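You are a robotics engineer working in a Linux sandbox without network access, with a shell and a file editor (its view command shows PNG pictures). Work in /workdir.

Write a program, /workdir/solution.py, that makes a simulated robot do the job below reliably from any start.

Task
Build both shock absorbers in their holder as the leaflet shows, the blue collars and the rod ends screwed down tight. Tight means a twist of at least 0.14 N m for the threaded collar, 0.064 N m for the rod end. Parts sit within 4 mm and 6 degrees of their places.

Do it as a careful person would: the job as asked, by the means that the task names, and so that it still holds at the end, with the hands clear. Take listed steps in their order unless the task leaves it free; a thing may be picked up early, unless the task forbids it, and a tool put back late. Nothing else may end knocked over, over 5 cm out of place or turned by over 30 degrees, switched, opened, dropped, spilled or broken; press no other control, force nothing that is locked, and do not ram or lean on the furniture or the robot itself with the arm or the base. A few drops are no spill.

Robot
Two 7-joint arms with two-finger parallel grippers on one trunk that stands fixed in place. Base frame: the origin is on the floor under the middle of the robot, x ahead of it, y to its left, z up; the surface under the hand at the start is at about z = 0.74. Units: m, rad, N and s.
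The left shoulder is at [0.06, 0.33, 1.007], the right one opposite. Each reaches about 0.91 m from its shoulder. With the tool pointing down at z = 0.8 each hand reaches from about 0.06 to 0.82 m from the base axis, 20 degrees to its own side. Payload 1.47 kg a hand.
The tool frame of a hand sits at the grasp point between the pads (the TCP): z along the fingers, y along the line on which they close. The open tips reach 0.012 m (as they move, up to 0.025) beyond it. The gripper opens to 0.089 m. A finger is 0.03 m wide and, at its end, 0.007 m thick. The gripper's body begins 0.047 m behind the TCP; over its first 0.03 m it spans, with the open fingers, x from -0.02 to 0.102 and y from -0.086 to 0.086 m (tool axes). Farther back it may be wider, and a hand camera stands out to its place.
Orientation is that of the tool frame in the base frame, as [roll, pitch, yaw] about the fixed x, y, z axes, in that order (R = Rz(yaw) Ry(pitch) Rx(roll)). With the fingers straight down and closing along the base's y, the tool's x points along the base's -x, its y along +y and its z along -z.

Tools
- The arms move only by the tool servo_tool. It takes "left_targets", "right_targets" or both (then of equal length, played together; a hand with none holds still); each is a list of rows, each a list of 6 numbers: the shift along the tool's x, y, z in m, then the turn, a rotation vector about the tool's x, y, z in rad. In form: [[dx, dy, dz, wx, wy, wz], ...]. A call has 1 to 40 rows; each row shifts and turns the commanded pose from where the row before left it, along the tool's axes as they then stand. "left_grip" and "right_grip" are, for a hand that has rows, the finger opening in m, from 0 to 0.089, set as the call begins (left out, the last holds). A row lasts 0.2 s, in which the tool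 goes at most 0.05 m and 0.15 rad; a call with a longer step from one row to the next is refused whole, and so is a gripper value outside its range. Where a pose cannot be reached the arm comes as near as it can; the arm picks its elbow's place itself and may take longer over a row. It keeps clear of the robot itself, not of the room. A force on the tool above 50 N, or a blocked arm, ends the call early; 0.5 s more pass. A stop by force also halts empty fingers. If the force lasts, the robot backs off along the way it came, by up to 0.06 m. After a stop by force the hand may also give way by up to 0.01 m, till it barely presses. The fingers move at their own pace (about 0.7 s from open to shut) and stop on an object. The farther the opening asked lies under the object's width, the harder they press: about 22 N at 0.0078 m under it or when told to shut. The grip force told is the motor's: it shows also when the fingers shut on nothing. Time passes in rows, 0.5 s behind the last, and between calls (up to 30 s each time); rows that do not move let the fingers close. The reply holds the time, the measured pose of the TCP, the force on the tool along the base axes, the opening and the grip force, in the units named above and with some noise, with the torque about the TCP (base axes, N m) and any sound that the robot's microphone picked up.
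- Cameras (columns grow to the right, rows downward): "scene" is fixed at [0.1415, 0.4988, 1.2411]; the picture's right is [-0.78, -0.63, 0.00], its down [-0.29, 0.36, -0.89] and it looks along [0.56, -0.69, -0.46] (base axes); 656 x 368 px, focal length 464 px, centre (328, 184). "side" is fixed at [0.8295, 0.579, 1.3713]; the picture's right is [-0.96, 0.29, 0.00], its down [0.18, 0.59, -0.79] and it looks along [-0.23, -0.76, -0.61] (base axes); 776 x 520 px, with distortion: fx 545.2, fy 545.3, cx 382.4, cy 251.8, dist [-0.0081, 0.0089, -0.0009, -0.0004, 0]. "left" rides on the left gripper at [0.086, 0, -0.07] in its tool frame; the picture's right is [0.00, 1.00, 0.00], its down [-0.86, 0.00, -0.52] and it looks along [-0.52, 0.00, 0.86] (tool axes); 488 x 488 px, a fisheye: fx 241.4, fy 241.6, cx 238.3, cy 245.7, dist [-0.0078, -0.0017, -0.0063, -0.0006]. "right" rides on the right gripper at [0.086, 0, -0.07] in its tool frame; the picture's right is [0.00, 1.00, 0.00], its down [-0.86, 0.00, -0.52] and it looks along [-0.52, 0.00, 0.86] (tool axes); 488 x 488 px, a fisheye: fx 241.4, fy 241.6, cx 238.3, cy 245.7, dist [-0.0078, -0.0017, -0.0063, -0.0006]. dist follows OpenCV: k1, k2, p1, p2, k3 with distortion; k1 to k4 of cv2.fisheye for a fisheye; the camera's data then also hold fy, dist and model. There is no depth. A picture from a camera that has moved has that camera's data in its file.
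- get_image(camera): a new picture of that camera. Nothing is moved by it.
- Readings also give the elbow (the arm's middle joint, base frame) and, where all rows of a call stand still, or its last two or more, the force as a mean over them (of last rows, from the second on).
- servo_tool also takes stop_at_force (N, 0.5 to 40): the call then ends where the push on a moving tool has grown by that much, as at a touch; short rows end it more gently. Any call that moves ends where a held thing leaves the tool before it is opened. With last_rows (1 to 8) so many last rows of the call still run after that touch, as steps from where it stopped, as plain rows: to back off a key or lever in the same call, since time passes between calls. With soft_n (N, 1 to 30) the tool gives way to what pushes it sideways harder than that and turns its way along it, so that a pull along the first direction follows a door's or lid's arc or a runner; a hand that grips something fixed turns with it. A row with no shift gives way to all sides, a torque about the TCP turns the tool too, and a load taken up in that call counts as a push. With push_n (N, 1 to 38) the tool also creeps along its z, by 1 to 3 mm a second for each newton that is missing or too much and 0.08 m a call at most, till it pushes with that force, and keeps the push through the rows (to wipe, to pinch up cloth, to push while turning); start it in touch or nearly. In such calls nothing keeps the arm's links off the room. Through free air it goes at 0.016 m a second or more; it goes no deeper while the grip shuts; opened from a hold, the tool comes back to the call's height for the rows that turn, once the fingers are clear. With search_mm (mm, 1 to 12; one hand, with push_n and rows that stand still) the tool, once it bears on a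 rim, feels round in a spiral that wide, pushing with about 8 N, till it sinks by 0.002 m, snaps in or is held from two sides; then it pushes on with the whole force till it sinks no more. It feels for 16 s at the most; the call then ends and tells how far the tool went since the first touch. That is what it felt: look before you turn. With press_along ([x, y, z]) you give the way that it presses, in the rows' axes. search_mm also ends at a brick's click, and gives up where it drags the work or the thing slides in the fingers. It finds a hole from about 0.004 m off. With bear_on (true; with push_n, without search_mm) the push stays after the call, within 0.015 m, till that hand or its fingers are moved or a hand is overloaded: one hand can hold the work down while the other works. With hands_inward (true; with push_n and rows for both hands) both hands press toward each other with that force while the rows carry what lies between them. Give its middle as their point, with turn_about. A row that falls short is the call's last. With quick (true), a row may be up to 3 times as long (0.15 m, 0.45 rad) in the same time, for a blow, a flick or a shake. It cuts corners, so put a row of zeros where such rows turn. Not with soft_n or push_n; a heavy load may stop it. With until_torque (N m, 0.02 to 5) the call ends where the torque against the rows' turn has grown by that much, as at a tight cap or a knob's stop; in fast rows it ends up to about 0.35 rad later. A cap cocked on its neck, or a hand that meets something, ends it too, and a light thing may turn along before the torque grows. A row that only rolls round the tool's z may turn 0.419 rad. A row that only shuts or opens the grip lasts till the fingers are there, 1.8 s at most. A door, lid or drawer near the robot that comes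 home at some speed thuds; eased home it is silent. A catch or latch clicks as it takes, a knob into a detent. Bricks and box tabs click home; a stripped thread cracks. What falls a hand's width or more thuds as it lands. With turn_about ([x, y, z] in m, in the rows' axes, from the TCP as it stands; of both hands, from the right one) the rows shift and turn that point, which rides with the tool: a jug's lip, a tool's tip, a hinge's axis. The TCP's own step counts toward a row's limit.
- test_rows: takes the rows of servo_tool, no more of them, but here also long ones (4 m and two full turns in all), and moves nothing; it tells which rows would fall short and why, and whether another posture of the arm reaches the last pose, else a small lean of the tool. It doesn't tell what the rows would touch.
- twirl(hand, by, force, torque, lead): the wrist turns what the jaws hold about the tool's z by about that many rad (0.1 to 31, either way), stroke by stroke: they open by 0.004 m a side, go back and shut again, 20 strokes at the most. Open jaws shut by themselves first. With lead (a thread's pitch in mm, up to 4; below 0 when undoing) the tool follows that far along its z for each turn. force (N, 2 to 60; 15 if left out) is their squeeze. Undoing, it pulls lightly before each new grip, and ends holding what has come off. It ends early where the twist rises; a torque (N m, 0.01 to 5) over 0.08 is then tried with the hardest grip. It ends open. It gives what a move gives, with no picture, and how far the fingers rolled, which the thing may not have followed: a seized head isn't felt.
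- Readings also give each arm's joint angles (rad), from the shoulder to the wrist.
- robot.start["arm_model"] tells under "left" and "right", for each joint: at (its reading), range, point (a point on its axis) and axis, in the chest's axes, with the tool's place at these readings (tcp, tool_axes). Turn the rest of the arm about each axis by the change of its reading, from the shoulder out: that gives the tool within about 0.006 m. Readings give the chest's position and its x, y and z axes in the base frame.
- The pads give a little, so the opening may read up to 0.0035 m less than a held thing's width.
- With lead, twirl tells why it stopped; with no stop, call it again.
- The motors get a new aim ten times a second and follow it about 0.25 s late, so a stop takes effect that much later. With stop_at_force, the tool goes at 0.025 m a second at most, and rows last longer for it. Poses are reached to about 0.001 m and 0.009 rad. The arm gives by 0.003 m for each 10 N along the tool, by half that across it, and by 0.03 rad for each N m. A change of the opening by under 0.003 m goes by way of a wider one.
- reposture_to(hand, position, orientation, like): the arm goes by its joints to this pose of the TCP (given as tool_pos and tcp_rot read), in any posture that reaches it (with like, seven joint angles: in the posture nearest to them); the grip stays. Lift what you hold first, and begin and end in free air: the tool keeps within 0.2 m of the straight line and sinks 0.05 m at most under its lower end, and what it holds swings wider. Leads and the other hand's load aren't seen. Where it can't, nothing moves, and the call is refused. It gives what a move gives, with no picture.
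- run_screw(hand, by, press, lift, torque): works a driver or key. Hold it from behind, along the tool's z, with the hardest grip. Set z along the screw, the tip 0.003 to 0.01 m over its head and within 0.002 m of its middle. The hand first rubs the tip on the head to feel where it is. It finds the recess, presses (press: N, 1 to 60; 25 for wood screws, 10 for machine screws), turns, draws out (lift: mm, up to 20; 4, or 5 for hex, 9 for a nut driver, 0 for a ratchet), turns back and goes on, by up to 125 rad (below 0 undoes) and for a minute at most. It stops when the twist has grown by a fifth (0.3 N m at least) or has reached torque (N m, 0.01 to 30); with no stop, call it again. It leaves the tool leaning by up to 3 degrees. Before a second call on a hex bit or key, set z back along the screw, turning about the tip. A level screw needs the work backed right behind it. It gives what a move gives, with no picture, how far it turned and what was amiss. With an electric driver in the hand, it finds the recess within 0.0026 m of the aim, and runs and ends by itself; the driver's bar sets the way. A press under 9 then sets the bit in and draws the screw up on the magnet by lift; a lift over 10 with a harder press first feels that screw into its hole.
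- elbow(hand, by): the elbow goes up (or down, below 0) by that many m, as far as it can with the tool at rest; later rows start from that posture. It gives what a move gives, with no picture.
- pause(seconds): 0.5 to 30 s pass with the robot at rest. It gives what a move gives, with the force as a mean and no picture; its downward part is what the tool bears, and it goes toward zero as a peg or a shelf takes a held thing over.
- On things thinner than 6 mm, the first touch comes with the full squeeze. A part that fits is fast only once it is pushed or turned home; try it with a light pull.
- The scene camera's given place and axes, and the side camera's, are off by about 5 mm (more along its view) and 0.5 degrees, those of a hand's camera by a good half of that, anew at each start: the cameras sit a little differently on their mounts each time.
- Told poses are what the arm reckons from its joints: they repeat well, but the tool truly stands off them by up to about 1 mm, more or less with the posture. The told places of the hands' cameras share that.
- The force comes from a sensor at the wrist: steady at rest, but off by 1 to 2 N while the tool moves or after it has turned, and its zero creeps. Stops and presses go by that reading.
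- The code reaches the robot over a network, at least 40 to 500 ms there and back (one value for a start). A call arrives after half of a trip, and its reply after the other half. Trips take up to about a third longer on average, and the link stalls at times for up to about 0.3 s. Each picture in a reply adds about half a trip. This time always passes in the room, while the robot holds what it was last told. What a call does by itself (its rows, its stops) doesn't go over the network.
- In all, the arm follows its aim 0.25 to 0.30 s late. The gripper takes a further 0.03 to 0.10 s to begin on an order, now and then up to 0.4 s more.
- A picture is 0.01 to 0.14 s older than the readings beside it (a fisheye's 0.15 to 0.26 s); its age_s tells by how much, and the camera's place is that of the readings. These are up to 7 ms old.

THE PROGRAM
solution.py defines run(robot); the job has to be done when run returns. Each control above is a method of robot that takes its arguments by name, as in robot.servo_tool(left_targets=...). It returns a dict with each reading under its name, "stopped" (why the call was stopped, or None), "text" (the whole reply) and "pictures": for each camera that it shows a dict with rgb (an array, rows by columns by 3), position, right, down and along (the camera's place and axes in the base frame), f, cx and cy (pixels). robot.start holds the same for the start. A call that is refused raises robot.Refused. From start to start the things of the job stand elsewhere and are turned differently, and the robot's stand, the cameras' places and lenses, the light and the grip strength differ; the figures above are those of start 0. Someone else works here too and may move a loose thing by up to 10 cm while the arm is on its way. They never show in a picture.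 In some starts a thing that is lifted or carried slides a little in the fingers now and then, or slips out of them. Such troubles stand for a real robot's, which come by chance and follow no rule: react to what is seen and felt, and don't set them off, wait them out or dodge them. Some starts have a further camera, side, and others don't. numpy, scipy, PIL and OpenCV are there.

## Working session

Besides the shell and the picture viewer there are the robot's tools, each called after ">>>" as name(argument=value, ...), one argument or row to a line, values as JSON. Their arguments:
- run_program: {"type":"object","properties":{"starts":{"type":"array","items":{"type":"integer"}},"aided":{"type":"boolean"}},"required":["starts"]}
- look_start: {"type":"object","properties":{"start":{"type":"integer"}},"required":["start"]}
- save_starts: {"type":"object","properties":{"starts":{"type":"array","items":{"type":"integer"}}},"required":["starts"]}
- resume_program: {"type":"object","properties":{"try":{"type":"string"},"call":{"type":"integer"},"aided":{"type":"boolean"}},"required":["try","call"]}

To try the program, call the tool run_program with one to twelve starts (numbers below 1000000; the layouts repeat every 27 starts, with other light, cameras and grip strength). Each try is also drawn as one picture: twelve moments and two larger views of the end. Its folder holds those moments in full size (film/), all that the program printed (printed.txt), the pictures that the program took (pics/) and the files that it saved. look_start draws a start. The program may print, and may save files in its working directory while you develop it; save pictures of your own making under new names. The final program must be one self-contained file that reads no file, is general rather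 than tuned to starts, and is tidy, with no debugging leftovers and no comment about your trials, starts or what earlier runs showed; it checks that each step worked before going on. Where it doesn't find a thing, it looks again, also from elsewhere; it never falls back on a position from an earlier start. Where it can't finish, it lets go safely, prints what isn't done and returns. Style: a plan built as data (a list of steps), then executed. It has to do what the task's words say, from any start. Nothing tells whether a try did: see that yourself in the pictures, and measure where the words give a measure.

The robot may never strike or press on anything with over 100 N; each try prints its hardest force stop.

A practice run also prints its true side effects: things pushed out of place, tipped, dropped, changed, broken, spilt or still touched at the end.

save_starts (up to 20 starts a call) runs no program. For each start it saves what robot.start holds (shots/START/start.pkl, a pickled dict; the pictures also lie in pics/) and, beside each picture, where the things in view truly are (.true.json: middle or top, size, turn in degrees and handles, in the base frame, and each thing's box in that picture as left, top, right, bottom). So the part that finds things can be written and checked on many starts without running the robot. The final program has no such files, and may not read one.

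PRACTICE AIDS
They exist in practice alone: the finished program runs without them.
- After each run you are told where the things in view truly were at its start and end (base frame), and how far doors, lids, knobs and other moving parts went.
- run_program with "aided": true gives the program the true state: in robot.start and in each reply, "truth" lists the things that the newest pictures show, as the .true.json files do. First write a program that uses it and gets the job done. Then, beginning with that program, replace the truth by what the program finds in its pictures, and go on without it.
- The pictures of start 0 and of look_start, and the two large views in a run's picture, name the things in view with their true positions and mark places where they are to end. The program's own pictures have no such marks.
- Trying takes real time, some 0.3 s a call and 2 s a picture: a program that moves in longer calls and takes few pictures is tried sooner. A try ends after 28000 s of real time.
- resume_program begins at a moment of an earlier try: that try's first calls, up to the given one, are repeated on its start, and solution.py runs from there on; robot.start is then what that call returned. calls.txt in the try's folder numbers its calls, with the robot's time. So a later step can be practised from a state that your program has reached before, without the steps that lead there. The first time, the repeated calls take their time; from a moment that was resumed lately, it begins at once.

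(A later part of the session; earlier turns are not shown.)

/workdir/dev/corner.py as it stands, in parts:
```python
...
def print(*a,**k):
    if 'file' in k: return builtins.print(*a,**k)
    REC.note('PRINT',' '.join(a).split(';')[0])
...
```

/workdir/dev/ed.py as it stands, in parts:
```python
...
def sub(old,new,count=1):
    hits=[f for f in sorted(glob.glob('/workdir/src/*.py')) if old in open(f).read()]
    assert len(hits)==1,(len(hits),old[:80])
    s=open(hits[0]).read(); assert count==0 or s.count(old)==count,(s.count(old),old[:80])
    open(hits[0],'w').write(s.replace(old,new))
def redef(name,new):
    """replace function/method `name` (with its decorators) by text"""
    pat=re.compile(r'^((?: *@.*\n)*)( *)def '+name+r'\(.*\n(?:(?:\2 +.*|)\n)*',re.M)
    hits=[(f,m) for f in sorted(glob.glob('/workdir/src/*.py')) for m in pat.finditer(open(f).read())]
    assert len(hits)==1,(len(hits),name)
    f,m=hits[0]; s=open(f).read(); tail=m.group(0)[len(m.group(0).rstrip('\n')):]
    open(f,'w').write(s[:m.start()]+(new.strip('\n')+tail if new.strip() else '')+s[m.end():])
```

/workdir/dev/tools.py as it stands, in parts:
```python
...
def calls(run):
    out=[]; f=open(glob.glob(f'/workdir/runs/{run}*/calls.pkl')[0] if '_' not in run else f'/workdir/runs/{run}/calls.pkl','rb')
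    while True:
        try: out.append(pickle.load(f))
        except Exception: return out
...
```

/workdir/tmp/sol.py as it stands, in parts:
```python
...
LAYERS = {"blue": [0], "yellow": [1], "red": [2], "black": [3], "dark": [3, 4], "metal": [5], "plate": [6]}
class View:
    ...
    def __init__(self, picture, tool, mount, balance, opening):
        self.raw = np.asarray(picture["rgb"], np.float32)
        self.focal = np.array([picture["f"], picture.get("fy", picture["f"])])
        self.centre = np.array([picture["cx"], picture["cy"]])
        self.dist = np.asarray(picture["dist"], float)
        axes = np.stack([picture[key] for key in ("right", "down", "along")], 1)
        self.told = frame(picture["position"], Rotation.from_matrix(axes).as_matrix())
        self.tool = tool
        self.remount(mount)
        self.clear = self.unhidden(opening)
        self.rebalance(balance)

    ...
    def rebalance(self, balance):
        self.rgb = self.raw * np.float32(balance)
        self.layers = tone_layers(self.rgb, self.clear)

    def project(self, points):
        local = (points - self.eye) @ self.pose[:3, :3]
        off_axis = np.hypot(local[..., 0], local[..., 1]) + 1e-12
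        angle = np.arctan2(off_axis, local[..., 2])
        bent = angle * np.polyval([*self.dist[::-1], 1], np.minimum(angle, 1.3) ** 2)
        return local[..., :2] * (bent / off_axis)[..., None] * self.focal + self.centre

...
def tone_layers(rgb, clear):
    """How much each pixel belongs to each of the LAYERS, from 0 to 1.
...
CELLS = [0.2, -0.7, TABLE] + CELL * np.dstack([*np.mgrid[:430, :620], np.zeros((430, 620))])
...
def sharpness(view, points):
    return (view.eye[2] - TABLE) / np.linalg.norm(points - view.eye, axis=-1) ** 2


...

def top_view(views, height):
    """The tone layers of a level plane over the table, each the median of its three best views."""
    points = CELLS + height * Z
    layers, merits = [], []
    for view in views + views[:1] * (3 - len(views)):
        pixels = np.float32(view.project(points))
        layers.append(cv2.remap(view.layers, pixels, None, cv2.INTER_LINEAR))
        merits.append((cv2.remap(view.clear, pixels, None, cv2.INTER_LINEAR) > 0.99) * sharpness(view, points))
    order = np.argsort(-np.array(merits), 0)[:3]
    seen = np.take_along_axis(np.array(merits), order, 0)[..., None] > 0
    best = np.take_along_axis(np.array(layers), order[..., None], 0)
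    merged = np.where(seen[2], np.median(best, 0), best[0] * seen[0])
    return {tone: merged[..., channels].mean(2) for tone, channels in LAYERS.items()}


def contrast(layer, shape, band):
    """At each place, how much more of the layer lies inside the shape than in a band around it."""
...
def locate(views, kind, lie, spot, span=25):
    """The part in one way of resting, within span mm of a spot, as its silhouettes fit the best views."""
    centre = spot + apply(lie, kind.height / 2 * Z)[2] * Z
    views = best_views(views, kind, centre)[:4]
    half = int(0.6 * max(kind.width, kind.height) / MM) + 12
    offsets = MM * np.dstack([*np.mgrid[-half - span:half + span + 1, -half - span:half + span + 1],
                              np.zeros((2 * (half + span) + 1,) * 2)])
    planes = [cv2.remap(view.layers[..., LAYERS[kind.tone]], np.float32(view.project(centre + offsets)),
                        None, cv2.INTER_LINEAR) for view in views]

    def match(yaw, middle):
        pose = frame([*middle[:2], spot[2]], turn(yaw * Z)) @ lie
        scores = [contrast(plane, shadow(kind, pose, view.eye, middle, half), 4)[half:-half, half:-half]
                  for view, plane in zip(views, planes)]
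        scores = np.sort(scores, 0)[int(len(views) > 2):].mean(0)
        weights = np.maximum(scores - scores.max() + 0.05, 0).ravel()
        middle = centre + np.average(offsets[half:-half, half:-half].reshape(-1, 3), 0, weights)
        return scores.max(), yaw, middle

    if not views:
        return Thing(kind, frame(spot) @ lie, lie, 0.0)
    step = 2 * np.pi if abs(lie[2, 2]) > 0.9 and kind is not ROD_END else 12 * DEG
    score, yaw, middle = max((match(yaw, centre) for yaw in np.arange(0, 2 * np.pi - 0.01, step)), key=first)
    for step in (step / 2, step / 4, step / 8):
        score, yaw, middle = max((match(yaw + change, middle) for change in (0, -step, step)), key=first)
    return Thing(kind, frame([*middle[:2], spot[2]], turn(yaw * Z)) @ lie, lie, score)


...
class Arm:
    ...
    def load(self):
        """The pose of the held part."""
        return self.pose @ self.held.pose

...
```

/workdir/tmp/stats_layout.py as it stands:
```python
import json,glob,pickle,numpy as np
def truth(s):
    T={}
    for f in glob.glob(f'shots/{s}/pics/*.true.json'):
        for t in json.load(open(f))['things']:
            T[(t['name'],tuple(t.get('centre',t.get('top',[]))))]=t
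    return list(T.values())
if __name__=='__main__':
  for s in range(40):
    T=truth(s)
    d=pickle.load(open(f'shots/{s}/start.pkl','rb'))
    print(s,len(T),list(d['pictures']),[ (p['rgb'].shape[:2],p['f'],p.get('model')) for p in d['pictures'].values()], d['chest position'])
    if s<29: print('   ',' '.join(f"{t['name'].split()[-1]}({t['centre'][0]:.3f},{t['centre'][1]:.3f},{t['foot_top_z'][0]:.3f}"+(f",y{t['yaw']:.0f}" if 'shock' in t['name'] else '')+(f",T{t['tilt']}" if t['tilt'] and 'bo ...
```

```bash
cd /workdir; ls runs | tail -50; cat dev/mock.py | head -80; cat dev/ed.py; cat mockall
```

```text
032_start153
032_start154
032_start156
032_start157
032_start159
033_start200
033_start201
033_start202
033_start203
033_start204
033_start205
033_start206
033_start207
033_start208
033_start209
033_start210
033_start211
034_start300
034_start301
034_start302
034_start303
034_start304
034_start305
034_start306
034_start307
034_start308
034_start311
035_start300
036_start200
036_start320
036_start321
036_start322
036_start323
036_start324
036_start325
036_start326
036_start327
036_start328
037_start200
037_start212
037_start213
037_start214
037_start215
037_start216
037_start217
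037_start218
037_start219
037_start220
037_start221
037_start222
"""kinematic mock: checks planning on saved layouts. ./py dev/mock.py 0 1 2"""
from tools import *
import sys,time; sys.path.insert(0,'tmp')
from stats_layout import truth
S=lib(); globals().update({k:v for k,v in vars(S).items() if not k.startswith('__')})
class Rob:
    class Refused(Exception): pass
    def __init__(s,n):
        s.start=pickle.load(open(f'shots/{n%27}/start.pkl','rb')); s.c={h:Chain(s.start,h) for h in HANDS}; s.q={h:np.array(s.start[h+'_joint angles']) for h in HANDS}
        s.aim={h:s.c[h].forward(s.q[h])[0] for h in HANDS}; s.w={h:0.089 for h in HANDS}; s.t=0; s.rep=0; s.tw=0; s.wall=(1,''); s.start.update(s.rd())
    def rd(s,st=None):
        r={'stopped':st}
        for h in HANDS:
            p=s.c[h].forward(s.q[h])[0]; r.update({h+'_tool_pos':p[:3,3],h+'_tcp_rot':Rotation.from_matrix(p[:3,:3]).as_euler('xyz'),h+'_joint angles':s.q[h],h+'_gripper_width':s.w[h],h+'_wrist_force':[0,0,0],h+'_finger_force':0,h+'_wrist_torque':[0,0,0.3*s.tw]})
        return r
    def servo_tool(s,**k):
        h='left' if 'left_targets' in k else 'right'; s.t+=0.9; a=B.arms[h=='right']
        s.tw=k.get(h+'_grip')==0 and len(k[h+'_targets'])>2
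        if h+'_grip' in k: s.w[h]=max(k[h+'_grip'],s.kind.width)
        if 'until_torque' in k: return s.rd('torque measured one')
        for r in k[h+'_targets']:
            z=s.aim[h][2,3]; s.aim[h]=s.aim[h]@frame(r[:3],turn(r[3:])); q=s.c[h].follow(s.q[h],s.aim[h],20); s.t+=0.2
            if q is not None: s.q[h]=q; s.gap(h,q)
            if 'stop_at_force' in k and a.held:
                p=(s.aim[h]@a.held.pose)[:3,3]
                if any(apart(p,sh.foot)<0.005 for sh in B.bench.shocks.values()) and (p[2]<TABLE+a.held.kind.seat or s.aim[h][2,3]>z): return s.rd('touch')
        return s.rd('torque' if 'until_torque' in k else None)
    def gap(s,h,q):
        p,pts,ax=s.c[h].forward(q); s.wall=min(s.wall,(round((pts[3]-0.086*ax[3])[1]-0.043-H[n][1]+0.44,3),cur))
    def reposture_to(s,hand,position,orientation,like):
        [s.gap(hand,q) for q in np.linspace(s.q[hand],like,10)]
        s.t+=1.14*np.abs(s.q[hand]-like).max()-3.1; s.q[hand]=np.array(like); s.aim[hand]=s.c[hand].forward(s.q[hand])[0]; s.t+=4; s.rep+=1+100*bool(B.arms[hand=='right'].held); return s.rd()
    def twirl(s,**k): return s.rd('torque asked for')
class V: pass
def look(a): v=V(); v.tool=a.pose; return v
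Arm.look=look; S.fit=lambda v,o,g,*a,**k:(1.0,g); Builder.holds_fast=lambda *a:True; Worker.sight=lambda *a:True
H=pickle.load(open('tmp/holders.pkl','rb'))
LEAF={10:(162,-7,.5),5:(155,-25,-3.5),11:(167,51,1),14:(147,37,2.5),9:(165,-51,1.3),12:(158,-1,3.3),0:(152,-14,3.5),6:(156,-8,0),4:(151,-2,.5),7:(162,14,1),21:(146,-12,1.7)}
_truth=truth; LAY={}
def truth(n): return LAY[n] if n in LAY else _truth(n)
def invent(n):
    g=np.random.default_rng(n); H[n]=[(0.63,-0.06),(0.63,-0.06),(0.63,-0.11),(0.63,-0.16),(0.68,-0.11)][g.integers(5)]; LEAF[n]=x,y,w=(g.uniform(146,168),g.normal(0,30),g.normal(0,2))
    ALL=[(t['name'],np.array(t['centre'][:2])-H[m],t['yaw']) for m in range(27) for t in _truth(m)]; L=LAY[n]=[]
    P=np.array([[0,y_,.03] for y_ in (-.055,0,.055)]+[[.11,s*.262,.01] for s in (1,-1)]+[[x_,.378,0] for x_ in np.arange(.01,.14,.01)]+[[-.05,.41,.017]])
    for k in KINDS:
        for side in (1,-1):
            C=[a for a in ALL if (a[0]=='shock body')==(k is BODY) and a[0]!='shock rest' and (k is not BODY or a[1][1]*side>0)]
            while True:
                _,d,yaw=C[g.integers(len(C))]; d=d+g.normal(0,.008 if k is BODY else .025,2); yaw=yaw+g.normal(0,5)
                Q=np.array([[*(d+level((yaw+90)*DEG)[:2]*s),.016 if s<.02 else .003] for s in np.linspace(-.06,.065,9)] if k is BODY else [[*d,k.width/2]])
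                if (cdist(P[:,:2],Q[:,:2])-P[:,2:]-Q[:,2]).min()>.022 and abs(d[1])<.375 and (Q[:,0].max()<x*MM-.012-k.width/2-w*DEG*d[1] or abs(d[1]-y*MM)>.24+k.width/2) and d[0]+H[n][0]<.875: break
            P=np.vstack([P,Q]); L.append({'name':k.name,'centre':[*(d+H[n]),0],'yaw':yaw})
def survey(s):
    for a in s.arms: a.swing(a.parking)
    h=frame([*H[n],TABLE]); s.bench=Bench(h,h@frame(0.135*X),0.31)
    assert sum(len(s.tour(a)) for a in s.arms[::-1])==16
    x,y,w=LEAF.get(n,(166,0,0)); s.bench=b=Bench(h,h@frame([x*MM,y*MM,0],turn(w*DEG*Z)))
    for k in KINDS:
        for t in truth(n):
            if t['name']==k.name:
                yaw=(t['yaw']+90)*DEG; c=np.array([*t['centre'][:2],TABLE])-(0.048*level(yaw) if k is BODY else 0)
                b.things.append(Thing(k,frame(b.ground(c),turn(yaw*Z))@k.lies[0],k.lies[0]))
    m=((abs(b.x-0.11)<0.015)&(abs(abs(b.y)-0.262)<0.015))|((abs(b.x-0.07)<0.06)&(abs(b.y-0.378)<0.008))|((abs(b.x+0.05)<0.017)&(abs(b.y-0.41)<0.017))
    b.note_clutter({'a':m*1.0})
Worker.survey=survey
om=Worker.move_into_the_open
def mv(s,t): log.append(t.kind.name.split()[-1][:3]+('' if cur=='make room' else '*')); return om(s,t)
Worker.move_into_the_open=mv
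osp=Builder.stroke_poses
def sp(s,sh): r=osp(s,sh); return r
Builder.stroke_poses=sp
import os
def lose(s,t,why): raise Trouble(f'{t.kind.name} {why}')
Worker.lose=lose
MODE=os.environ.get('MODE','')
if 'roll' in MODE:
    osb=Builder.stand_body
    def sb(s,h):
        g=s.arms[HANDS.index(h)]; a=s.other(g); s.fetch(BODY,s.bench.shocks[h],[g]); s.hand_over(g,TUBE_GRASPS[a.hand]); a.held.strayed=True; osb(s,h)
    Builder.stand_body=sb
import glob,re
def sub(old,new,count=1):
    hits=[f for f in sorted(glob.glob('/workdir/src/*.py')) if old in open(f).read()]
    assert len(hits)==1,(len(hits),old[:80])
    s=open(hits[0]).read(); assert count==0 or s.count(old)==count,(s.count(old),old[:80])
    open(hits[0],'w').write(s.replace(old,new))
def redef(name,new):
    """replace function/method `name` (with its decorators) by text"""
    pat=re.compile(r'^((?: *@.*\n)*)( *)def '+name+r'\(.*\n(?:(?:\2 +.*|)\n)*',re.M)
    hits=[(f,m) for f in sorted(glob.glob('/workdir/src/*.py')) for m in pat.finditer(open(f).read())]
    assert len(hits)==1,(len(hits),name)
    f,m=hits[0]; s=open(f).read(); tail=m.group(0)[len(m.group(0).rstrip('\n')):]
    open(f,'w').write(s[:m.start()]+(new.strip('\n')+tail if new.strip() else '')+s[m.end():])
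#!/bin/bash
cd /workdir; a=${1:-0}; b=${2:-26}; ./py dev/mock.py $(seq $a 2 $b) > tmp/m1.txt 2>&1 & ./py dev/mock.py $(seq $((a+1)) 2 $b) > tmp/m2.txt 2>&1; wait; cat tmp/m1.txt tmp/m2.txt | uniq
```

```bash
cd /workdir; cp -r src keep/src037 2>/dev/null; cat > tmp/e.py <<'EOF'
from ed import *
redef('top_view','''
def top_view(views, height):
    """The tone layers of a level plane over the table, each the median of its three best views."""
    points = CELLS + height * Z
    merits = np.zeros((3, *points.shape[:2]))
    best = np.zeros((*merits.shape, len(LAYERS)), np.float32)
    for view in views:
        pixels = np.float32(view.project(points))
        merit = (cv2.remap(view.clear, pixels, None, cv2.INTER_LINEAR) > 0.99) * sharpness(view, points)
        better = np.nonzero(merit > merits.min(0))
        worst = (merits.argmin(0)[better], *better)
        merits[worst], best[worst] = merit[better], cv2.remap(view.layers, pixels, None, cv2.INTER_LINEAR)[better]
    sharpest = np.take_along_axis(best, merits.argmax(0)[None, ..., None], 0)[0]
    merged = np.where(merits.all(0)[..., None], np.median(best, 0, overwrite_input=True), sharpest)
    return {tone: merged[..., channels].mean(2) for tone, channels in LAYERS.items()}
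''')
sub('self.raw = np.asarray(picture["rgb"], np.float32)','self.raw = np.asarray(picture["rgb"])')
sub('self.rgb = self.raw * np.float32(balance)','self.rgb = np.float32(self.raw) * np.float32(balance)')
EOF
./py tmp/e.py; ./py tmp/mem.py 036_start328 tmp/mem_b.pkl; ./py - <<'EOF'
import pickle,numpy as np
a,b=[pickle.load(open(f'/workdir/tmp/mem_{k}.pkl','rb')) for k in 'ab']
print({k:(float(np.abs(a[0][k]-b[0][k]).max()),a[0][k].dtype.name,b[0][k].dtype.name) for k in a[0]})
print(max(np.abs(x[1]-y[1]).max() for x,y in zip(a[1],b[1])),len(a[1]),len(b[1]),len(a[2]),len(b[2]),np.abs(a[3]-b[3]).max())
EOF
```

```text
base rss 102.984375
views          now    191 peak    216 rss 335 maxrss 335 t 0.6
holder         now    191 peak    259 rss 346 maxrss 378 t 0.3
calibrate      now    191 peak    219 rss 348 maxrss 378 t 1.6
leaflet        now    191 peak    205 rss 348 maxrss 378 t 0.7
top            now    205 peak    262 rss 381 maxrss 380 t 0.6
shock body     now    205 peak    218 rss 381 maxrss 381 t 4.6
coil spring    now    205 peak    218 rss 381 maxrss 381 t 0.7
threaded collar now    205 peak    218 rss 381 maxrss 381 t 0.3
preload spacer now    205 peak    218 rss 381 maxrss 381 t 0.5
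bump stop      now    205 peak    218 rss 381 maxrss 381 t 0.1
spring cup     now    205 peak    218 rss 381 maxrss 381 t 0.7
rod end        now    205 peak    218 rss 381 maxrss 381 t 1.4
clutter        now    205 peak    218 rss 382 maxrss 382 t 0.0
{'blue': (0.0, 'float32', 'float32'), 'yellow': (0.0, 'float32', 'float32'), 'red': (0.0, 'float32', 'float32'), 'black': (0.0, 'float32', 'float32'), 'dark': (0.0, 'float32', 'float32'), 'metal': (0.0, 'float32', 'float32'), 'plate': (0.0, 'float32', 'float32')}
0.0 14 14 959 959 0.0
```

```bash
cd /workdir; grep -l "50 N\|above" runs/03[1-6]*/calls.log | wc -l; grep -h -B3 -A4 "50 N" runs/032*/calls.log | cut -c1-330 | head -70
```

```text
13
221 t433.9 servo r n=17 until_torque=0.168 grip=0.0 p[625.7,-206.3,803.5] az45.2 l40.0 F[0.4,-0.3,-0.3] T[0.03,-0.04,0.03] w34.0/25.1
222 t434.9 servo r n=1 grip=0.041 p[625.7,-206.2,803.5] az45.3 l39.9 F[0.3,-0.3,-0.4] T[0.06,-0.01,0.04] w41.1/0.0
223 t438.3 servo r n=14 p[634.1,-205.3,803.3] az140.0 l39.8 F[0.0,0.0,-0.2] T[0.0,0.02,0.02] w41.1/0.0
224 t439.4 servo r n=1 grip=0.0325 p[633.0,-203.9,804.6] az140.2 l40.7 F[0.7,-0.3,-1.0] T[0.0,-0.03,0.0] w33.7/4.5 stopped=stopped in row 1 (right hand): the force on the tool passed its limit at 50 N (the readings are from after the stop); the commanded pose is now the measured one stops so far=1, the hardest at 50 N
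225 t443.8 servo r n=17 until_torque=0.168 grip=0.0 p[626.7,-205.3,805.1] az45.1 l40.4 F[4.1,2.5,0.6] T[0.08,-0.15,0.04] w33.7/27.6 stops so far=1, the hardest at 50 N
226 t445.7 servo r n=1 grip=0.041 p[626.5,-205.4,804.9] az45.1 l40.4 F[0.3,0.2,-0.1] T[0.0,0.02,0.01] w40.8/0.0 stops so far=1, the hardest at 50 N
227 t449.1 servo r n=14 p[634.2,-205.5,804.2] az140.3 l39.7 F[0.0,0.1,-0.2] T[0.0,0.01,0.01] w40.8/0.1 stops so far=1, the hardest at 50 N
228 t450.9 servo r n=1 grip=0.0325 p[634.1,-205.4,803.8] az140.4 l39.7 F[0.2,0.1,0.2] T[-0.03,0.0,0.01] w34.0/3.2 stops so far=1, the hardest at 50 N
229 t454.9 servo r n=17 until_torque=0.168 grip=0.0 p[625.4,-205.5,803.1] az45.2 l40.0 F[0.6,0.3,-0.2] T[0.07,0.07,0.08] w33.7/25.8 stops so far=1, the hardest at 50 N
230 t455.9 servo r n=1 grip=0.041 p[625.5,-205.6,803.2] az45.3 l40.0 F[0.4,0.1,-0.5] T[0.03,0.0,0.02] w40.8/0.1 stops so far=1, the hardest at 50 N
231 t459.3 servo r n=14 p[634.7,-204.8,804.1] az140.3 l39.6 F[-0.2,0.1,0.0] T[0.0,-0.02,-0.01] w40.8/0.0 stops so far=1, the hardest at 50 N
232 t460.1 servo r n=1 p[633.4,-205.7,802.3] az140.2 l39.8 F[-0.3,-0.1,0.1] T[0.01,-0.04,-0.02] w40.8/0.1 stops so far=1, the hardest at 50 N
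233 t461.2 servo r n=1 grip=0.0325 p[633.6,-205.5,802.9] az140.2 l40.2 F[0.6,0.5,1.0] T[0.06,0.02,-0.02] w34.3/5.7 stops so far=1, the hardest at 50 N
234 t465.3 servo r n=17 until_torque=0.168 grip=0.0 p[625.9,-206.1,801.8] az45.0 l40.0 F[2.7,1.7,1.2] T[0.1,-0.05,0.04] w34.0/24.9 stops so far=1, the hardest at 50 N
235 t466.3 servo r n=1 grip=0.041 p[625.7,-206.3,801.6] az44.9 l40.0 F[0.4,0.1,-0.5] T[0.03,0.02,0.03] w41.1/0.2 stops so far=1, the hardest at 50 N
236 t469.7 servo r n=14 p[634.6,-205.5,802.0] az140.1 l40.0 F[-0.2,0.1,0.3] T[-0.01,-0.03,-0.01] w41.1/0.1 stops so far=1, the hardest at 50 N
237 t470.7 servo r n=1 grip=0.0325 p[634.3,-205.1,801.8] az140.2 l40.1 F[-0.5,0.4,0.9] T[-0.01,-0.01,0.0] w34.8/6.8 stops so far=1, the hardest at 50 N
238 t475.0 servo r n=18 until_torque=0.168 grip=0.0 p[625.8,-205.8,801.6] az45.3 l40.2 F[3.9,1.5,-0.5] T[0.09,-0.08,0.06] w34.8/26.5 stops so far=1, the hardest at 50 N
239 t476.2 servo r n=1 grip=0.041 p[625.5,-206.3,801.3] az45.3 l39.7 F[0.3,0.0,-0.3] T[0.04,0.01,0.04] w40.8/0.1 stops so far=1, the hardest at 50 N
240 t479.8 servo r n=14 p[634.1,-206.1,801.3] az140.4 l40.0 F[0.2,-0.1,0.3] T[0.0,0.0,0.01] w40.8/0.1 stops so far=1, the hardest at 50 N
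241 t481.2 servo r n=1 grip=0.0325 p[634.1,-205.9,801.4] az140.4 l40.0 F[0.5,0.2,0.0] T[0.02,0.04,0.01] w34.8/4.4 stops so far=1, the hardest at 50 N
242 t485.3 servo r n=17 until_torque=0.168 grip=0.0 p[625.4,-206.2,800.9] az45.2 l40.0 F[0.8,0.4,-0.4] T[0.06,0.03,0.06] w34.8/26.1 stops so far=1, the hardest at 50 N
243 t486.3 servo r n=1 grip=0.041 p[625.4,-206.3,800.9] az45.2 l40.0 F[0.5,0.1,-0.5] T[0.02,0.02,0.03] w40.8/0.1 stops so far=1, the hardest at 50 N
244 t489.8 servo r n=14 p[634.7,-205.6,801.3] az140.3 l40.0 F[0.2,-0.1,0.1] T[0.0,0.0,0.0] w40.8/0.1 stops so far=1, the hardest at 50 N
245 t490.8 servo r n=1 grip=0.0325 p[634.5,-205.5,800.8] az140.2 l40.1 F[0.0,0.3,0.1] T[-0.01,-0.02,0.01] w34.3/3.5 stops so far=1, the hardest at 50 N
246 t495.0 servo r n=18 until_torque=0.168 grip=0.0 p[625.9,-206.0,800.7] az45.3 l39.8 F[1.7,0.1,-0.5] T[0.03,0.03,0.08] w34.0/25.0 stops so far=1, the hardest at 50 N
247 t496.0 servo r n=1 grip=0.041 p[625.8,-206.0,800.6] az45.3 l39.8 F[0.4,-0.2,-0.2] T[0.04,0.04,0.05] w41.1/0.1 stops so far=1, the hardest at 50 N
248 t499.4 servo r n=14 p[634.3,-205.7,800.3] az140.5 l40.2 F[0.2,-0.1,0.1] T[0.0,0.03,0.0] w41.1/0.0 stops so far=1, the hardest at 50 N
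249 t500.4 servo r n=1 grip=0.0325 p[634.3,-205.5,800.4] az140.5 l40.2 F[-0.1,0.1,0.4] T[0.0,0.05,0.01] w34.0/4.4 stops so far=1, the hardest at 50 N
250 t504.7 servo r n=18 until_torque=0.168 grip=0.0 p[626.1,-205.9,800.3] az45.5 l39.7 F[1.4,-0.5,-0.5] T[0.09,-0.07,0.13] w34.0/25.9 stops so far=1, the hardest at 50 N
251 t505.7 servo r n=1 grip=0.041 p[626.1,-205.8,800.3] az45.5 l39.7 F[0.4,-0.2,-0.2] T[0.03,0.02,0.06] w41.1/0.1 stops so far=1, the hardest at 50 N
252 t509.1 servo r n=14 p[634.5,-205.3,800.8] az140.2 l40.1 F[0.0,-0.3,0.1] T[0.03,-0.03,-0.02] w41.1/0.2 stops so far=1, the hardest at 50 N
253 t510.1 servo r n=1 grip=0.0325 p[634.2,-205.2,800.3] az140.2 l40.1 F[-0.1,0.1,-0.2] T[0.03,0.0,0.0] w34.3/6.0 stops so far=1, the hardest at 50 N
254 t512.2 servo r n=17 until_torque=0.168 grip=0.0 p[632.0,-206.6,800.1] az114.8 l40.1 F[0.2,0.8,0.5] T[0.01,0.06,0.12] w33.7/25.2 stopped=stopped in row 6 (right hand): the torque grew by the amount asked; the commanded pose is now the measured one stops so far=1, the hardest at 50 N
255 t513.2 servo r n=1 grip=0.041 p[632.0,-206.6,800.1] az114.8 l40.1 F[0.3,0.3,0.2] T[-0.04,0.04,0.05] w40.8/0.1 stops so far=1, the hardest at 50 N
256 t514.9 servo r n=5 p[634.5,-205.1,801.1] az140.0 l40.0 F[0.3,0.0,-0.3] T[0.02,0.06,0.02] w40.8/0.1 stops so far=1, the hardest at 50 N
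257 t516.0 servo r n=1 grip=0.0325 p[634.6,-205.2,801.6] az140.0 l39.9 F[-0.2,-0.4,0.5] T[-0.02,0.03,0.02] w34.3/5.6 stops so far=1, the hardest at 50 N
258 t517.2 servo r n=3 grip=0.0 p[634.2,-205.4,801.9] az136.4 l39.9 F[1.0,0.2,0.0] T[-0.03,0.05,0.21] w34.3/25.9 stops so far=1, the hardest at 50 N
259 t518.4 servo r n=3 grip=0.0 p[634.0,-205.6,801.9] az133.9 l39.9 F[0.7,0.1,0.2] T[0.03,-0.03,0.23] w34.3/26.5 stops so far=1, the hardest at 50 N
260 t519.4 servo r n=1 grip=0.041 p[633.9,-205.7,801.9] az133.4 l39.9 F[0.1,0.0,0.1] T[0.0,0.02,0.0] w40.8/0.2 stops so far=1, the hardest at 50 N
261 t521.6 servo r n=8 p[634.0,-206.1,919.7] az133.4 l39.9 F[-0.1,0.0,-0.3] T[0.01,0.02,-0.01] w40.5/0.1 stops so far=1, the hardest at 50 N
# ===== fit the left preload spacer (after call 261)
262 t523.7 repos r  p[725.8,-228.2,930.0] az75.2 l40.0 F[0.4,0.1,0.0] T[0.0,0.04,0.03] w40.5/0.0 stops so far=1, the hardest at 50 N
263 t526.1 servo r n=9 grip=0.0464 p[726.8,-228.1,798.2] az75.1 l40.0 F[0.5,-0.2,-0.1] T[0.04,0.04,0.04] w46.7/0.0 stops so far=1, the hardest at 50 N
264 get_image camera=right
# fit 0.89 moved [ 0.1 -0.1  0. ] [0. 0. 0.]
# sight preload spacer True [727.5, -222.5, 740.0] z[0.0, 0.0, 1.0] yaw0.0 err[-0.5, 0.5, 0.0] true yaw-131.0 tilt0
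265 t527.2 servo r n=1 p[726.4,-228.1,783.5] az75.1 l40.0 F[0.3,0.1,-0.4] T[0.04,0.03,0.03] w46.4/0.0 stops so far=1, the hardest at 50 N
266 t528.6 servo r n=4 stop_at_force=4 p[726.3,-227.8,770.1] az75.1 l40.0 F[0.1,0.1,0.0] T[-0.02,0.02,0.02] w46.4/0.1 stops so far=1, the hardest at 50 N
267 t530.2 servo r n=1 grip=0.0 p[726.1,-227.9,770.0] az75.1 l40.0 F[0.0,0.1,0.3] T[-0.05,0.01,0.0] w33.2/27.9 stops so far=1, the hardest at 50 N
268 t534.1 servo r n=14 p[725.9,-228.1,975.9] az75.1 l40.0 F[-0.2,0.2,-0.2] T[-0.03,-0.02,-0.03] w33.2/28.2 stops so far=1, the hardest at 50 N
# reposture_to REFUSED it found no way there; nothing moved
269 t537.0 repos r  p[632.2,-149.6,924.0] az8.4 l4.8 F[-0.2,0.2,0.0] T[-0.03,-0.03,0.0] w32.8/27.2 stops so far=1, the hardest at 50 N
270 t539.9 repos r  p[613.5,-90.2,976.2] az-59.8 l40.0 F[-0.2,0.4,-0.5] T[-0.08,-0.04,0.0] w32.8/27.1 stops so far=1, the hardest at 50 N
271 t541.3 servo r n=4 p[613.6,-90.3,922.8] az-59.8 l40.0 F[0.3,0.0,-0.5] T[-0.04,0.02,-0.01] w32.8/27.5 stops so far=1, the hardest at 50 N
272 get_image camera=right
# fit 0.66 moved [-0.3  0.4  0. ] [0. 0. 0.]
# hold preload spacer [616.3, -94.6, 892.8] z[-0.003, -0.002, 1.0] yaw-134.9 err[0.3, 0.4, -0.2] true yaw92.0 tilt1
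# fit 1.00 moved [-0.  -0.4  0. ] [0. 0. 0.]
273 t542.7 servo r n=3 p[626.9,-113.8,915.2] az-59.7 l40.0 F[0.0,-0.1,-0.4] T[-0.02,-0.01,0.02] w32.8/26.6 stops so far=1, the hardest at 50 N
# axis off [-0.  -0.4]
274 t545.5 servo r n=11 stop_at_force=3 p[627.0,-113.9,864.8] az-59.7 l40.0 F[-0.2,0.0,-0.1] T[-0.01,-0.03,0.02] w32.8/26.5 stops so far=1, the hardest at 50 N
275 get_image camera=right
# fit 0.84 moved [-0.  0.  0.] [0. 0. 0.]
# hold preload spacer [629.7, -118.2, 834.8] z[-0.002, -0.001, 1.0] yaw-134.8 err[-0.3, -0.2, -0.2] true yaw92.0 tilt1
# fit 0.75 moved [0.2 0.3 0. ] [ 0.   0.  -0.8]
276 t546.7 servo r n=2 p[627.0,-113.8,865.0] az-59.8 l40.0 F[-0.1,0.0,0.0] T[-0.01,-0.01,0.01] w32.8/27.5 stops so far=1, the hardest at 50 N
277 t550.1 servo r n=14 stop_at_force=3 p[627.3,-114.3,846.2] az-59.7 l40.0 F[0.0,0.1,0.0] T[0.02,0.0,0.01] w32.8/26.9 stops so far=1, the hardest at 50 N
278 t554.0 servo r n=17 stop_at_force=3 p[627.1,-114.0,810.9] az-59.7 l40.0 F[0.2,0.4,0.3] T[-0.05,0.03,-0.04] w32.8/27.7 stopped=stopped in row 17 (right hand): the force on the tool changed by as much as was asked; the commanded pose now lies on the row's line, as far along as the tool got stops so far=1, the hardest at 50 N
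279 t555.1 servo r n=1 grip=0.0448 p[627.1,-114.1,810.8] az-59.7 l40.0 F[0.0,0.2,0.1] T[-0.03,0.02,-0.02] w44.9/0.0 stops so far=1, the hardest at 50 N
```

```bash
cd /workdir; ./fin; cp solution.py keep/v038a.py; ./py - <<'EOF'
import glob,re
n=0
for f in sorted(glob.glob('/workdir/runs/03[0-6]_*/calls.log')):
    L=open(f).read().split('\n'); step=''; k=0
    for i,l in enumerate(L):
        if l.startswith('# ====='): step=l[8:].split('(')[0]; k=0
        if 'grip=0.0325' in l: n+=1; k+=1
        if 'passed its limit' in l:
            print(f.split('/')[3],step,k); print('   ',L[i-1].split(' stop')[0][:150]); print('   ',l.split(' stopped')[0][:150], re.findall(r'limit at (\d+)',l))
print(n)
EOF
```

```text
unused ['__call__'] 1883
030_start62 tighten the left collar  10
    154 t311.0 servo r n=13 p[624.3,-115.3,801.8] az-15.0 l40.7 F[0.2,0.4,-0.1] T[-0.04,0.02,-0.04] w41.2/0.1
    155 t311.9 servo r n=1 grip=0.0325 p[624.5,-116.2,801.5] az-15.2 l40.7 F[1.4,1.5,-0.3] T[0.08,-0.02,0.02] w34.0/4.4 ['50']
030_start66 tighten the left collar  13
    482 t963.7 servo r n=12 p[624.2,-15.7,801.8] az-5.6 l40.2 F[0.6,-0.8,0.5] T[0.08,0.11,0.06] w40.9/0.0
    483 t964.8 servo r n=1 grip=0.0325 p[624.1,-15.6,801.7] az-5.5 l40.3 F[-0.9,-1.7,1.8] T[-0.04,0.02,0.01] w33.7/4.1 ['50']
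030_start66 tighten the left collar  16
    494 t991.1 servo r n=12 p[624.9,-16.5,801.7] az-5.0 l40.0 F[-0.3,-0.6,-0.2] T[0.07,-0.02,0.06] w41.2/0.1
    495 t992.1 servo r n=1 grip=0.0325 p[625.2,-16.1,802.6] az-5.2 l40.1 F[1.2,-0.3,1.7] T[0.02,-0.05,0.04] w33.7/4.3 ['50']
030_start69 tighten the left collar  2
    330 t593.8 servo r n=12 p[624.2,-17.1,804.0] az-5.1 l40.0 F[-0.3,0.1,-0.2] T[-0.02,-0.06,0.0] w41.2/0.1
    331 t594.7 servo r n=1 grip=0.0325 p[624.8,-17.2,805.3] az-5.1 l40.1 F[0.4,-0.5,1.4] T[-0.06,-0.11,-0.03] w33.6/3.2 ['50']
031_start121 tighten the left collar  2
    139 t317.5 servo r n=12 p[622.7,-17.0,804.3] az-5.0 l39.9 F[0.1,0.3,0.1] T[-0.03,0.03,-0.03] w41.2/0.1
    140 t318.5 servo r n=1 grip=0.0325 p[623.6,-16.6,807.7] az-5.2 l40.1 F[-0.6,0.1,3.9] T[-0.04,-0.04,-0.06] w34.8/5.6 ['50']
031_start84 tighten the right collar  10
    293 t636.8 servo r n=13 p[634.8,-104.2,802.4] az134.9 l40.3 F[0.0,-0.5,0.0] T[0.04,-0.01,-0.04] w41.3/0.0
    294 t637.9 servo r n=1 grip=0.0325 p[634.4,-104.1,802.2] az134.9 l40.4 F[-0.5,0.1,0.7] T[0.04,0.05,-0.02] w34.0/4.4 ['50']
031_start88 tighten the left collar  11
    242 t535.4 servo r n=12 p[623.9,-116.0,802.1] az-14.9 l40.8 F[0.0,-0.2,0.2] T[0.03,0.02,0.0] w40.7/0.0
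    243 t536.6 servo r n=1 grip=0.0325 p[624.4,-116.9,802.9] az-15.4 l40.9 F[0.3,0.8,1.4] T[-0.01,-0.05,-0.01] w33.5/2.0 ['50']
032_start143 tighten the right collar  5
    223 t438.3 servo r n=14 p[634.1,-205.3,803.3] az140.0 l39.8 F[0.0,0.0,-0.2] T[0.0,0.02,0.02] w41.1/0.0
    224 t439.4 servo r n=1 grip=0.0325 p[633.0,-203.9,804.6] az140.2 l40.7 F[0.7,-0.3,-1.0] T[0.0,-0.03,0.0] w33.7/4.5 ['50']
032_start150 tighten the right collar  15
    374 t773.8 servo r n=10 p[633.9,-105.5,801.4] az134.8 l39.8 F[0.3,0.0,-0.2] T[0.02,0.05,0.02] w41.2/0.1
    375 t774.7 servo r n=1 grip=0.0325 p[633.9,-106.0,802.2] az134.9 l39.8 F[-0.5,-1.6,2.1] T[-0.04,0.03,0.03] w33.9/5.2 ['50']
032_start151 tighten the left collar  10
    195 t409.7 servo r n=13 p[623.8,-115.8,801.5] az-15.0 l40.6 F[0.3,0.3,-0.5] T[-0.05,-0.01,-0.03] w40.8/0.0
    196 t410.6 servo r n=1 grip=0.0325 p[624.2,-117.0,802.3] az-14.9 l40.6 F[0.5,1.2,0.5] T[0.05,0.06,0.0] w34.3/6.5 ['50']
032_start154 tighten the left collar  2
    355 t761.6 servo r n=12 p[624.7,-16.7,804.1] az-4.9 l39.8 F[-0.3,0.2,-0.1] T[-0.02,-0.04,-0.02] w41.0/0.0
    356 t762.7 servo r n=1 grip=0.0325 p[626.0,-17.5,805.6] az-5.1 l40.3 F[1.4,-0.9,1.5] T[-0.03,-0.05,0.0] w34.7/6.2 ['50']
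032_start159 tighten the left collar  6
    234 t475.0 servo r n=12 p[624.6,-17.5,804.2] az-5.5 l40.2 F[0.1,0.4,-0.2] T[-0.04,-0.01,-0.03] w40.9/0.1
    235 t476.1 servo r n=1 grip=0.0325 p[625.1,-17.1,803.7] az-4.9 l40.1 F[-0.2,-1.3,-1.3] T[-0.01,-0.01,0.03] w34.0/2.8 ['50']
032_start159 tighten the left collar  6
    235 t476.1 servo r n=1 grip=0.0325 p[625.1,-17.1,803.7] az-4.9 l40.1 F[-0.2,-1.3,-1.3] T[-0.01,-0.01,0.03] w34.0/2.8
    236 t477.3 servo r n=14 until_torque=0.168 grip=0.0 p[626.0,-16.6,809.6] az-5.8 l40.3 F[-2.3,-2.2,5.4] T[0.0,-0.03,0.02] w34.0/28.1 ['50']
036_start200 tighten the left collar  14
    209 t423.1 servo r n=12 p[624.4,-16.3,802.0] az-4.9 l40.2 F[-0.4,-0.1,0.4] T[0.01,0.0,0.01] w40.3/0.0
    210 t424.4 servo r n=1 grip=0.0325 p[625.6,-17.1,804.2] az-5.2 l40.4 F[0.3,-0.4,2.7] T[-0.04,-0.09,-0.03] w34.5/4.6 ['50']
036_start200 tighten the left collar  17
    222 t451.1 servo r n=12 p[624.3,-17.0,800.8] az-5.1 l39.9 F[-0.7,0.4,-0.1] T[-0.05,-0.08,-0.01] w41.2/0.0
    223 t452.1 servo r n=1 grip=0.0325 p[624.8,-17.2,800.8] az-5.3 l40.0 F[-0.1,1.0,-0.1] T[0.06,0.01,0.0] w34.5/5.7 ['50']
036_start320 tighten the right collar  16
    439 t846.4 servo r n=4 p[634.7,-105.7,802.1] az134.9 l39.8 F[0.2,-0.3,0.3] T[0.02,0.01,0.01] w41.3/0.1
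    440 t847.3 servo r n=1 grip=0.0325 p[634.3,-106.7,801.7] az135.3 l39.8 F[1.8,-0.6,2.0] T[-0.02,-0.03,-0.01] w34.7/6.5 ['50']
036_start321 tighten the right collar  5
    249 t503.5 servo r n=13 p[634.8,-105.4,803.5] az135.0 l40.1 F[-0.3,0.1,-0.3] T[0.0,-0.03,-0.02] w41.1/0.0
    250 t504.4 servo r n=1 grip=0.0325 p[632.7,-104.6,804.4] az135.3 l40.3 F[0.6,2.6,-0.5] T[0.11,0.01,-0.01] w34.0/4.4 ['50']
036_start326 tighten the left collar  8
    253 t605.9 servo r n=12 p[624.2,-65.7,802.8] az-9.4 l40.0 F[-0.4,-0.1,-0.1] T[0.01,-0.06,0.01] w40.8/0.1
    254 t607.3 servo r n=1 grip=0.0325 p[624.4,-67.0,803.2] az-9.7 l40.1 F[-0.3,1.9,0.9] T[0.01,-0.06,-0.02] w33.6/2.4 ['50']
036_start328 tighten the left collar  12
    180 t359.8 servo r n=12 p[624.9,-18.2,802.5] az-5.2 l40.3 F[-0.5,0.0,-0.1] T[0.01,-0.05,0.0] w40.7/0.0
    181 t360.9 servo r n=1 grip=0.0325 p[625.5,-17.5,804.5] az-5.0 l40.4 F[1.5,-0.2,2.9] T[-0.04,-0.05,-0.02] w33.6/5.0 ['50']
1376
```

```bash
cd /workdir; for d in runs/037_*; do echo $d $(stat -c %y $d/solution.py | cut -c12-19) $(stat -c %y $d | cut -c12-19); done; diff keep/v037.py solution.py; ./mockall 0 5
```

```text
runs/037_start200 09:43:27 10:14:55
runs/037_start212 09:43:28 10:16:00
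runs/037_start213 09:43:26 10:12:38
runs/037_start214 09:43:24 10:19:48
runs/037_start215 09:43:57 10:12:12
runs/037_start216 09:44:44 10:21:06
runs/037_start217 09:44:03 10:12:51
runs/037_start218 09:44:01 10:12:17
runs/037_start219 09:44:41 10:13:39
runs/037_start220 09:44:03 09:46:05
runs/037_start221 09:44:38 10:13:35
runs/037_start222 09:44:38 10:15:54
222c222
<         self.raw = np.asarray(picture["rgb"], np.float32)
---
>         self.raw = np.asarray(picture["rgb"])
238c238
<         self.rgb = self.raw * np.float32(balance)
---
>         self.rgb = np.float32(self.raw) * np.float32(balance)
528,529c528,530
<     layers, merits = [], []
<     for view in views + views[:1] * (3 - len(views)):
---
>     merits = np.zeros((3, *points.shape[:2]))
>     best = np.zeros((*merits.shape, len(LAYERS)), np.float32)
>     for view in views:
531,536c532,537
<         layers.append(cv2.remap(view.layers, pixels, None, cv2.INTER_LINEAR))
<         merits.append((cv2.remap(view.clear, pixels, None, cv2.INTER_LINEAR) > 0.99) * sharpness(view, points))
<     order = np.argsort(-np.array(merits), 0)[:3]
<     seen = np.take_along_axis(np.array(merits), order, 0)[..., None] > 0
<     best = np.take_along_axis(np.array(layers), order[..., None], 0)
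<     merged = np.where(seen[2], np.median(best, 0), best[0] * seen[0])
---
>         merit = (cv2.remap(view.clear, pixels, None, cv2.INTER_LINEAR) > 0.99) * sharpness(view, points)
>         better = np.nonzero(merit > merits.min(0))
>         worst = (merits.argmin(0)[better], *better)
>         merits[worst], best[worst] = merit[better], cv2.remap(view.layers, pixels, None, cv2.INTER_LINEAR)[better]
>     sharpest = np.take_along_axis(best, merits.argmax(0)[None, ..., None], 0)[0]
>     merged = np.where(merits.all(0)[..., None], np.median(best, 0, overwrite_input=True), sharpest)
0 ok 4; 2 ok 1; 4 ok 1; 1 ok 1; 3 ok 1; 5 ok 3; 
```

```bash
cd /workdir; R="036_start320 036_start321 036_start323 036_start325 032_start143 032_start150 032_start154 032_start159"; for r in $R; do ./py tmp/mem.py $r tmp/mem_${r}_a.pkl >/dev/null; done
cat > tmp/e.py <<'EOF'
from ed import *
sub('self.layers = tone_layers(self.rgb, self.clear)','self.layers = np.uint8(np.rint(255 * tone_layers(self.rgb, self.clear)))')
sub('best = np.zeros((*merits.shape, len(LAYERS)), np.float32)','best = np.zeros((*merits.shape, len(LAYERS)), np.uint8)')
sub('merged = np.where(merits.all(0)[..., None], np.median(best, 0, overwrite_input=True), sharpest)','merged = np.float32(np.where(merits.all(0)[..., None], np.sort(best, 0)[1], sharpest)) / 255')
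sub('''    planes = [cv2.remap(view.layers[..., LAYERS[kind.tone]], np.float32(view.project(centre + offsets)),
                        None, cv2.INTER_LINEAR) for view in views]''','''    planes = [cv2.remap(np.float32(view.layers[..., LAYERS[kind.tone]]) / 255,
                        np.float32(view.project(centre + offsets)), None, cv2.INTER_LINEAR) for view in views]''')
EOF
./py tmp/e.py; grep -n "\.layers" src/*.py dev/*.py | cut -c1-140; for r in $R; do ./py tmp/mem.py $r tmp/mem_${r}_b.pkl | tail -1; done; ./py - $R <<'EOF'
import pickle,numpy as np,sys
for r in sys.argv[1:]:
    a,b=[pickle.load(open(f'/workdir/tmp/mem_{r}_{k}.pkl','rb')) for k in 'ab']
    d=[min((np.abs(x[1]-y[1])[:3,3].max()*1000,np.abs(x[1]-y[1])[:3,:3].max(),x[0]) for y in b[1] if y[0]==x[0]) for x in a[1]]
    print(r,round(max(float(np.abs(a[0][k]-b[0][k]).max()) for k in a[0]),4),max(d),max(d,key=lambda t:t[1]),len(a[1]),len(b[1]),len(a[2]),len(b[2]))
EOF
```

```text
src/c_vision.py:30:        self.layers = np.uint8(np.rint(255 * tone_layers(self.rgb, self.clear)))
src/d_find.py:71:        merits[worst], best[worst] = merit[better], cv2.remap(view.layers, pixels, None, cv2.INTER_LINEAR)[better]
src/d_find.py:148:    planes = [cv2.remap(np.float32(view.layers[..., LAYERS[kind.tone]]) / 255,
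clutter        now    120 peak    133 rss 267 maxrss 276 t 0.0
clutter        now    120 peak    133 rss 266 maxrss 274 t 0.0
clutter        now    120 peak    133 rss 267 maxrss 276 t 0.0
clutter        now    120 peak    133 rss 266 maxrss 273 t 0.0
clutter        now    120 peak    133 rss 267 maxrss 276 t 0.0
clutter        now    120 peak    133 rss 267 maxrss 276 t 0.0
clutter        now    120 peak    133 rss 267 maxrss 276 t 0.0
clutter        now    120 peak    133 rss 267 maxrss 274 t 0.0
036_start320 0.0039 (np.float64(0.00043160695295529905), np.float64(0.0), 'rod end') (np.float64(5.5465016135514134e-05), np.float64(0.0), 'shock body') 14 14 916 916
036_start321 0.0038 (np.float64(0.001526945130447821), np.float64(0.0), 'coil spring') (np.float64(0.00018171509170994415), np.float64(0.0), 'shock body') 14 14 992 991
036_start323 0.0039 (np.float64(0.0005048080282121781), np.float64(0.0), 'preload spacer') (np.float64(7.333336297932203e-05), np.float64(0.0), 'shock body') 14 14 920 919
036_start325 0.0039 (np.float64(0.0004004531954926449), np.float64(0.0), 'bump stop') (np.float64(0.00014578245710605842), np.float64(0.0), 'shock body') 14 14 969 968
032_start143 0.0038 (np.float64(0.0005356615753737692), np.float64(0.0), 'spring cup') (np.float64(0.0003631105674403723), np.float64(0.0), 'shock body') 14 14 1288 1288
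032_start150 0.0038 (np.float64(0.00037357188277520326), np.float64(0.0), 'spring cup') (np.float64(9.955378860171393e-05), np.float64(0.0), 'shock body') 14 14 921 920
032_start154 0.0039 (np.float64(0.00038658686385417695), np.float64(0.0), 'rod end') (np.float64(0.00011482449779887105), np.float64(0.0), 'shock body') 14 14 964 961
032_start159 0.0038 (np.float64(0.0014572394074208184), np.float64(0.0), 'bump stop') (np.float64(4.804937792091124e-05), np.float64(0.0), 'shock body') 14 14 935 934
```

```bash
cd /workdir; ./fin; cp solution.py keep/v038.py; rm -f keep/v038a.py tmp/mem_*.pkl; md5sum solution.py
```

```text
unused ['__call__'] 1883
e57cb12fb444d6aa37957029d24c3b8e  solution.py
```

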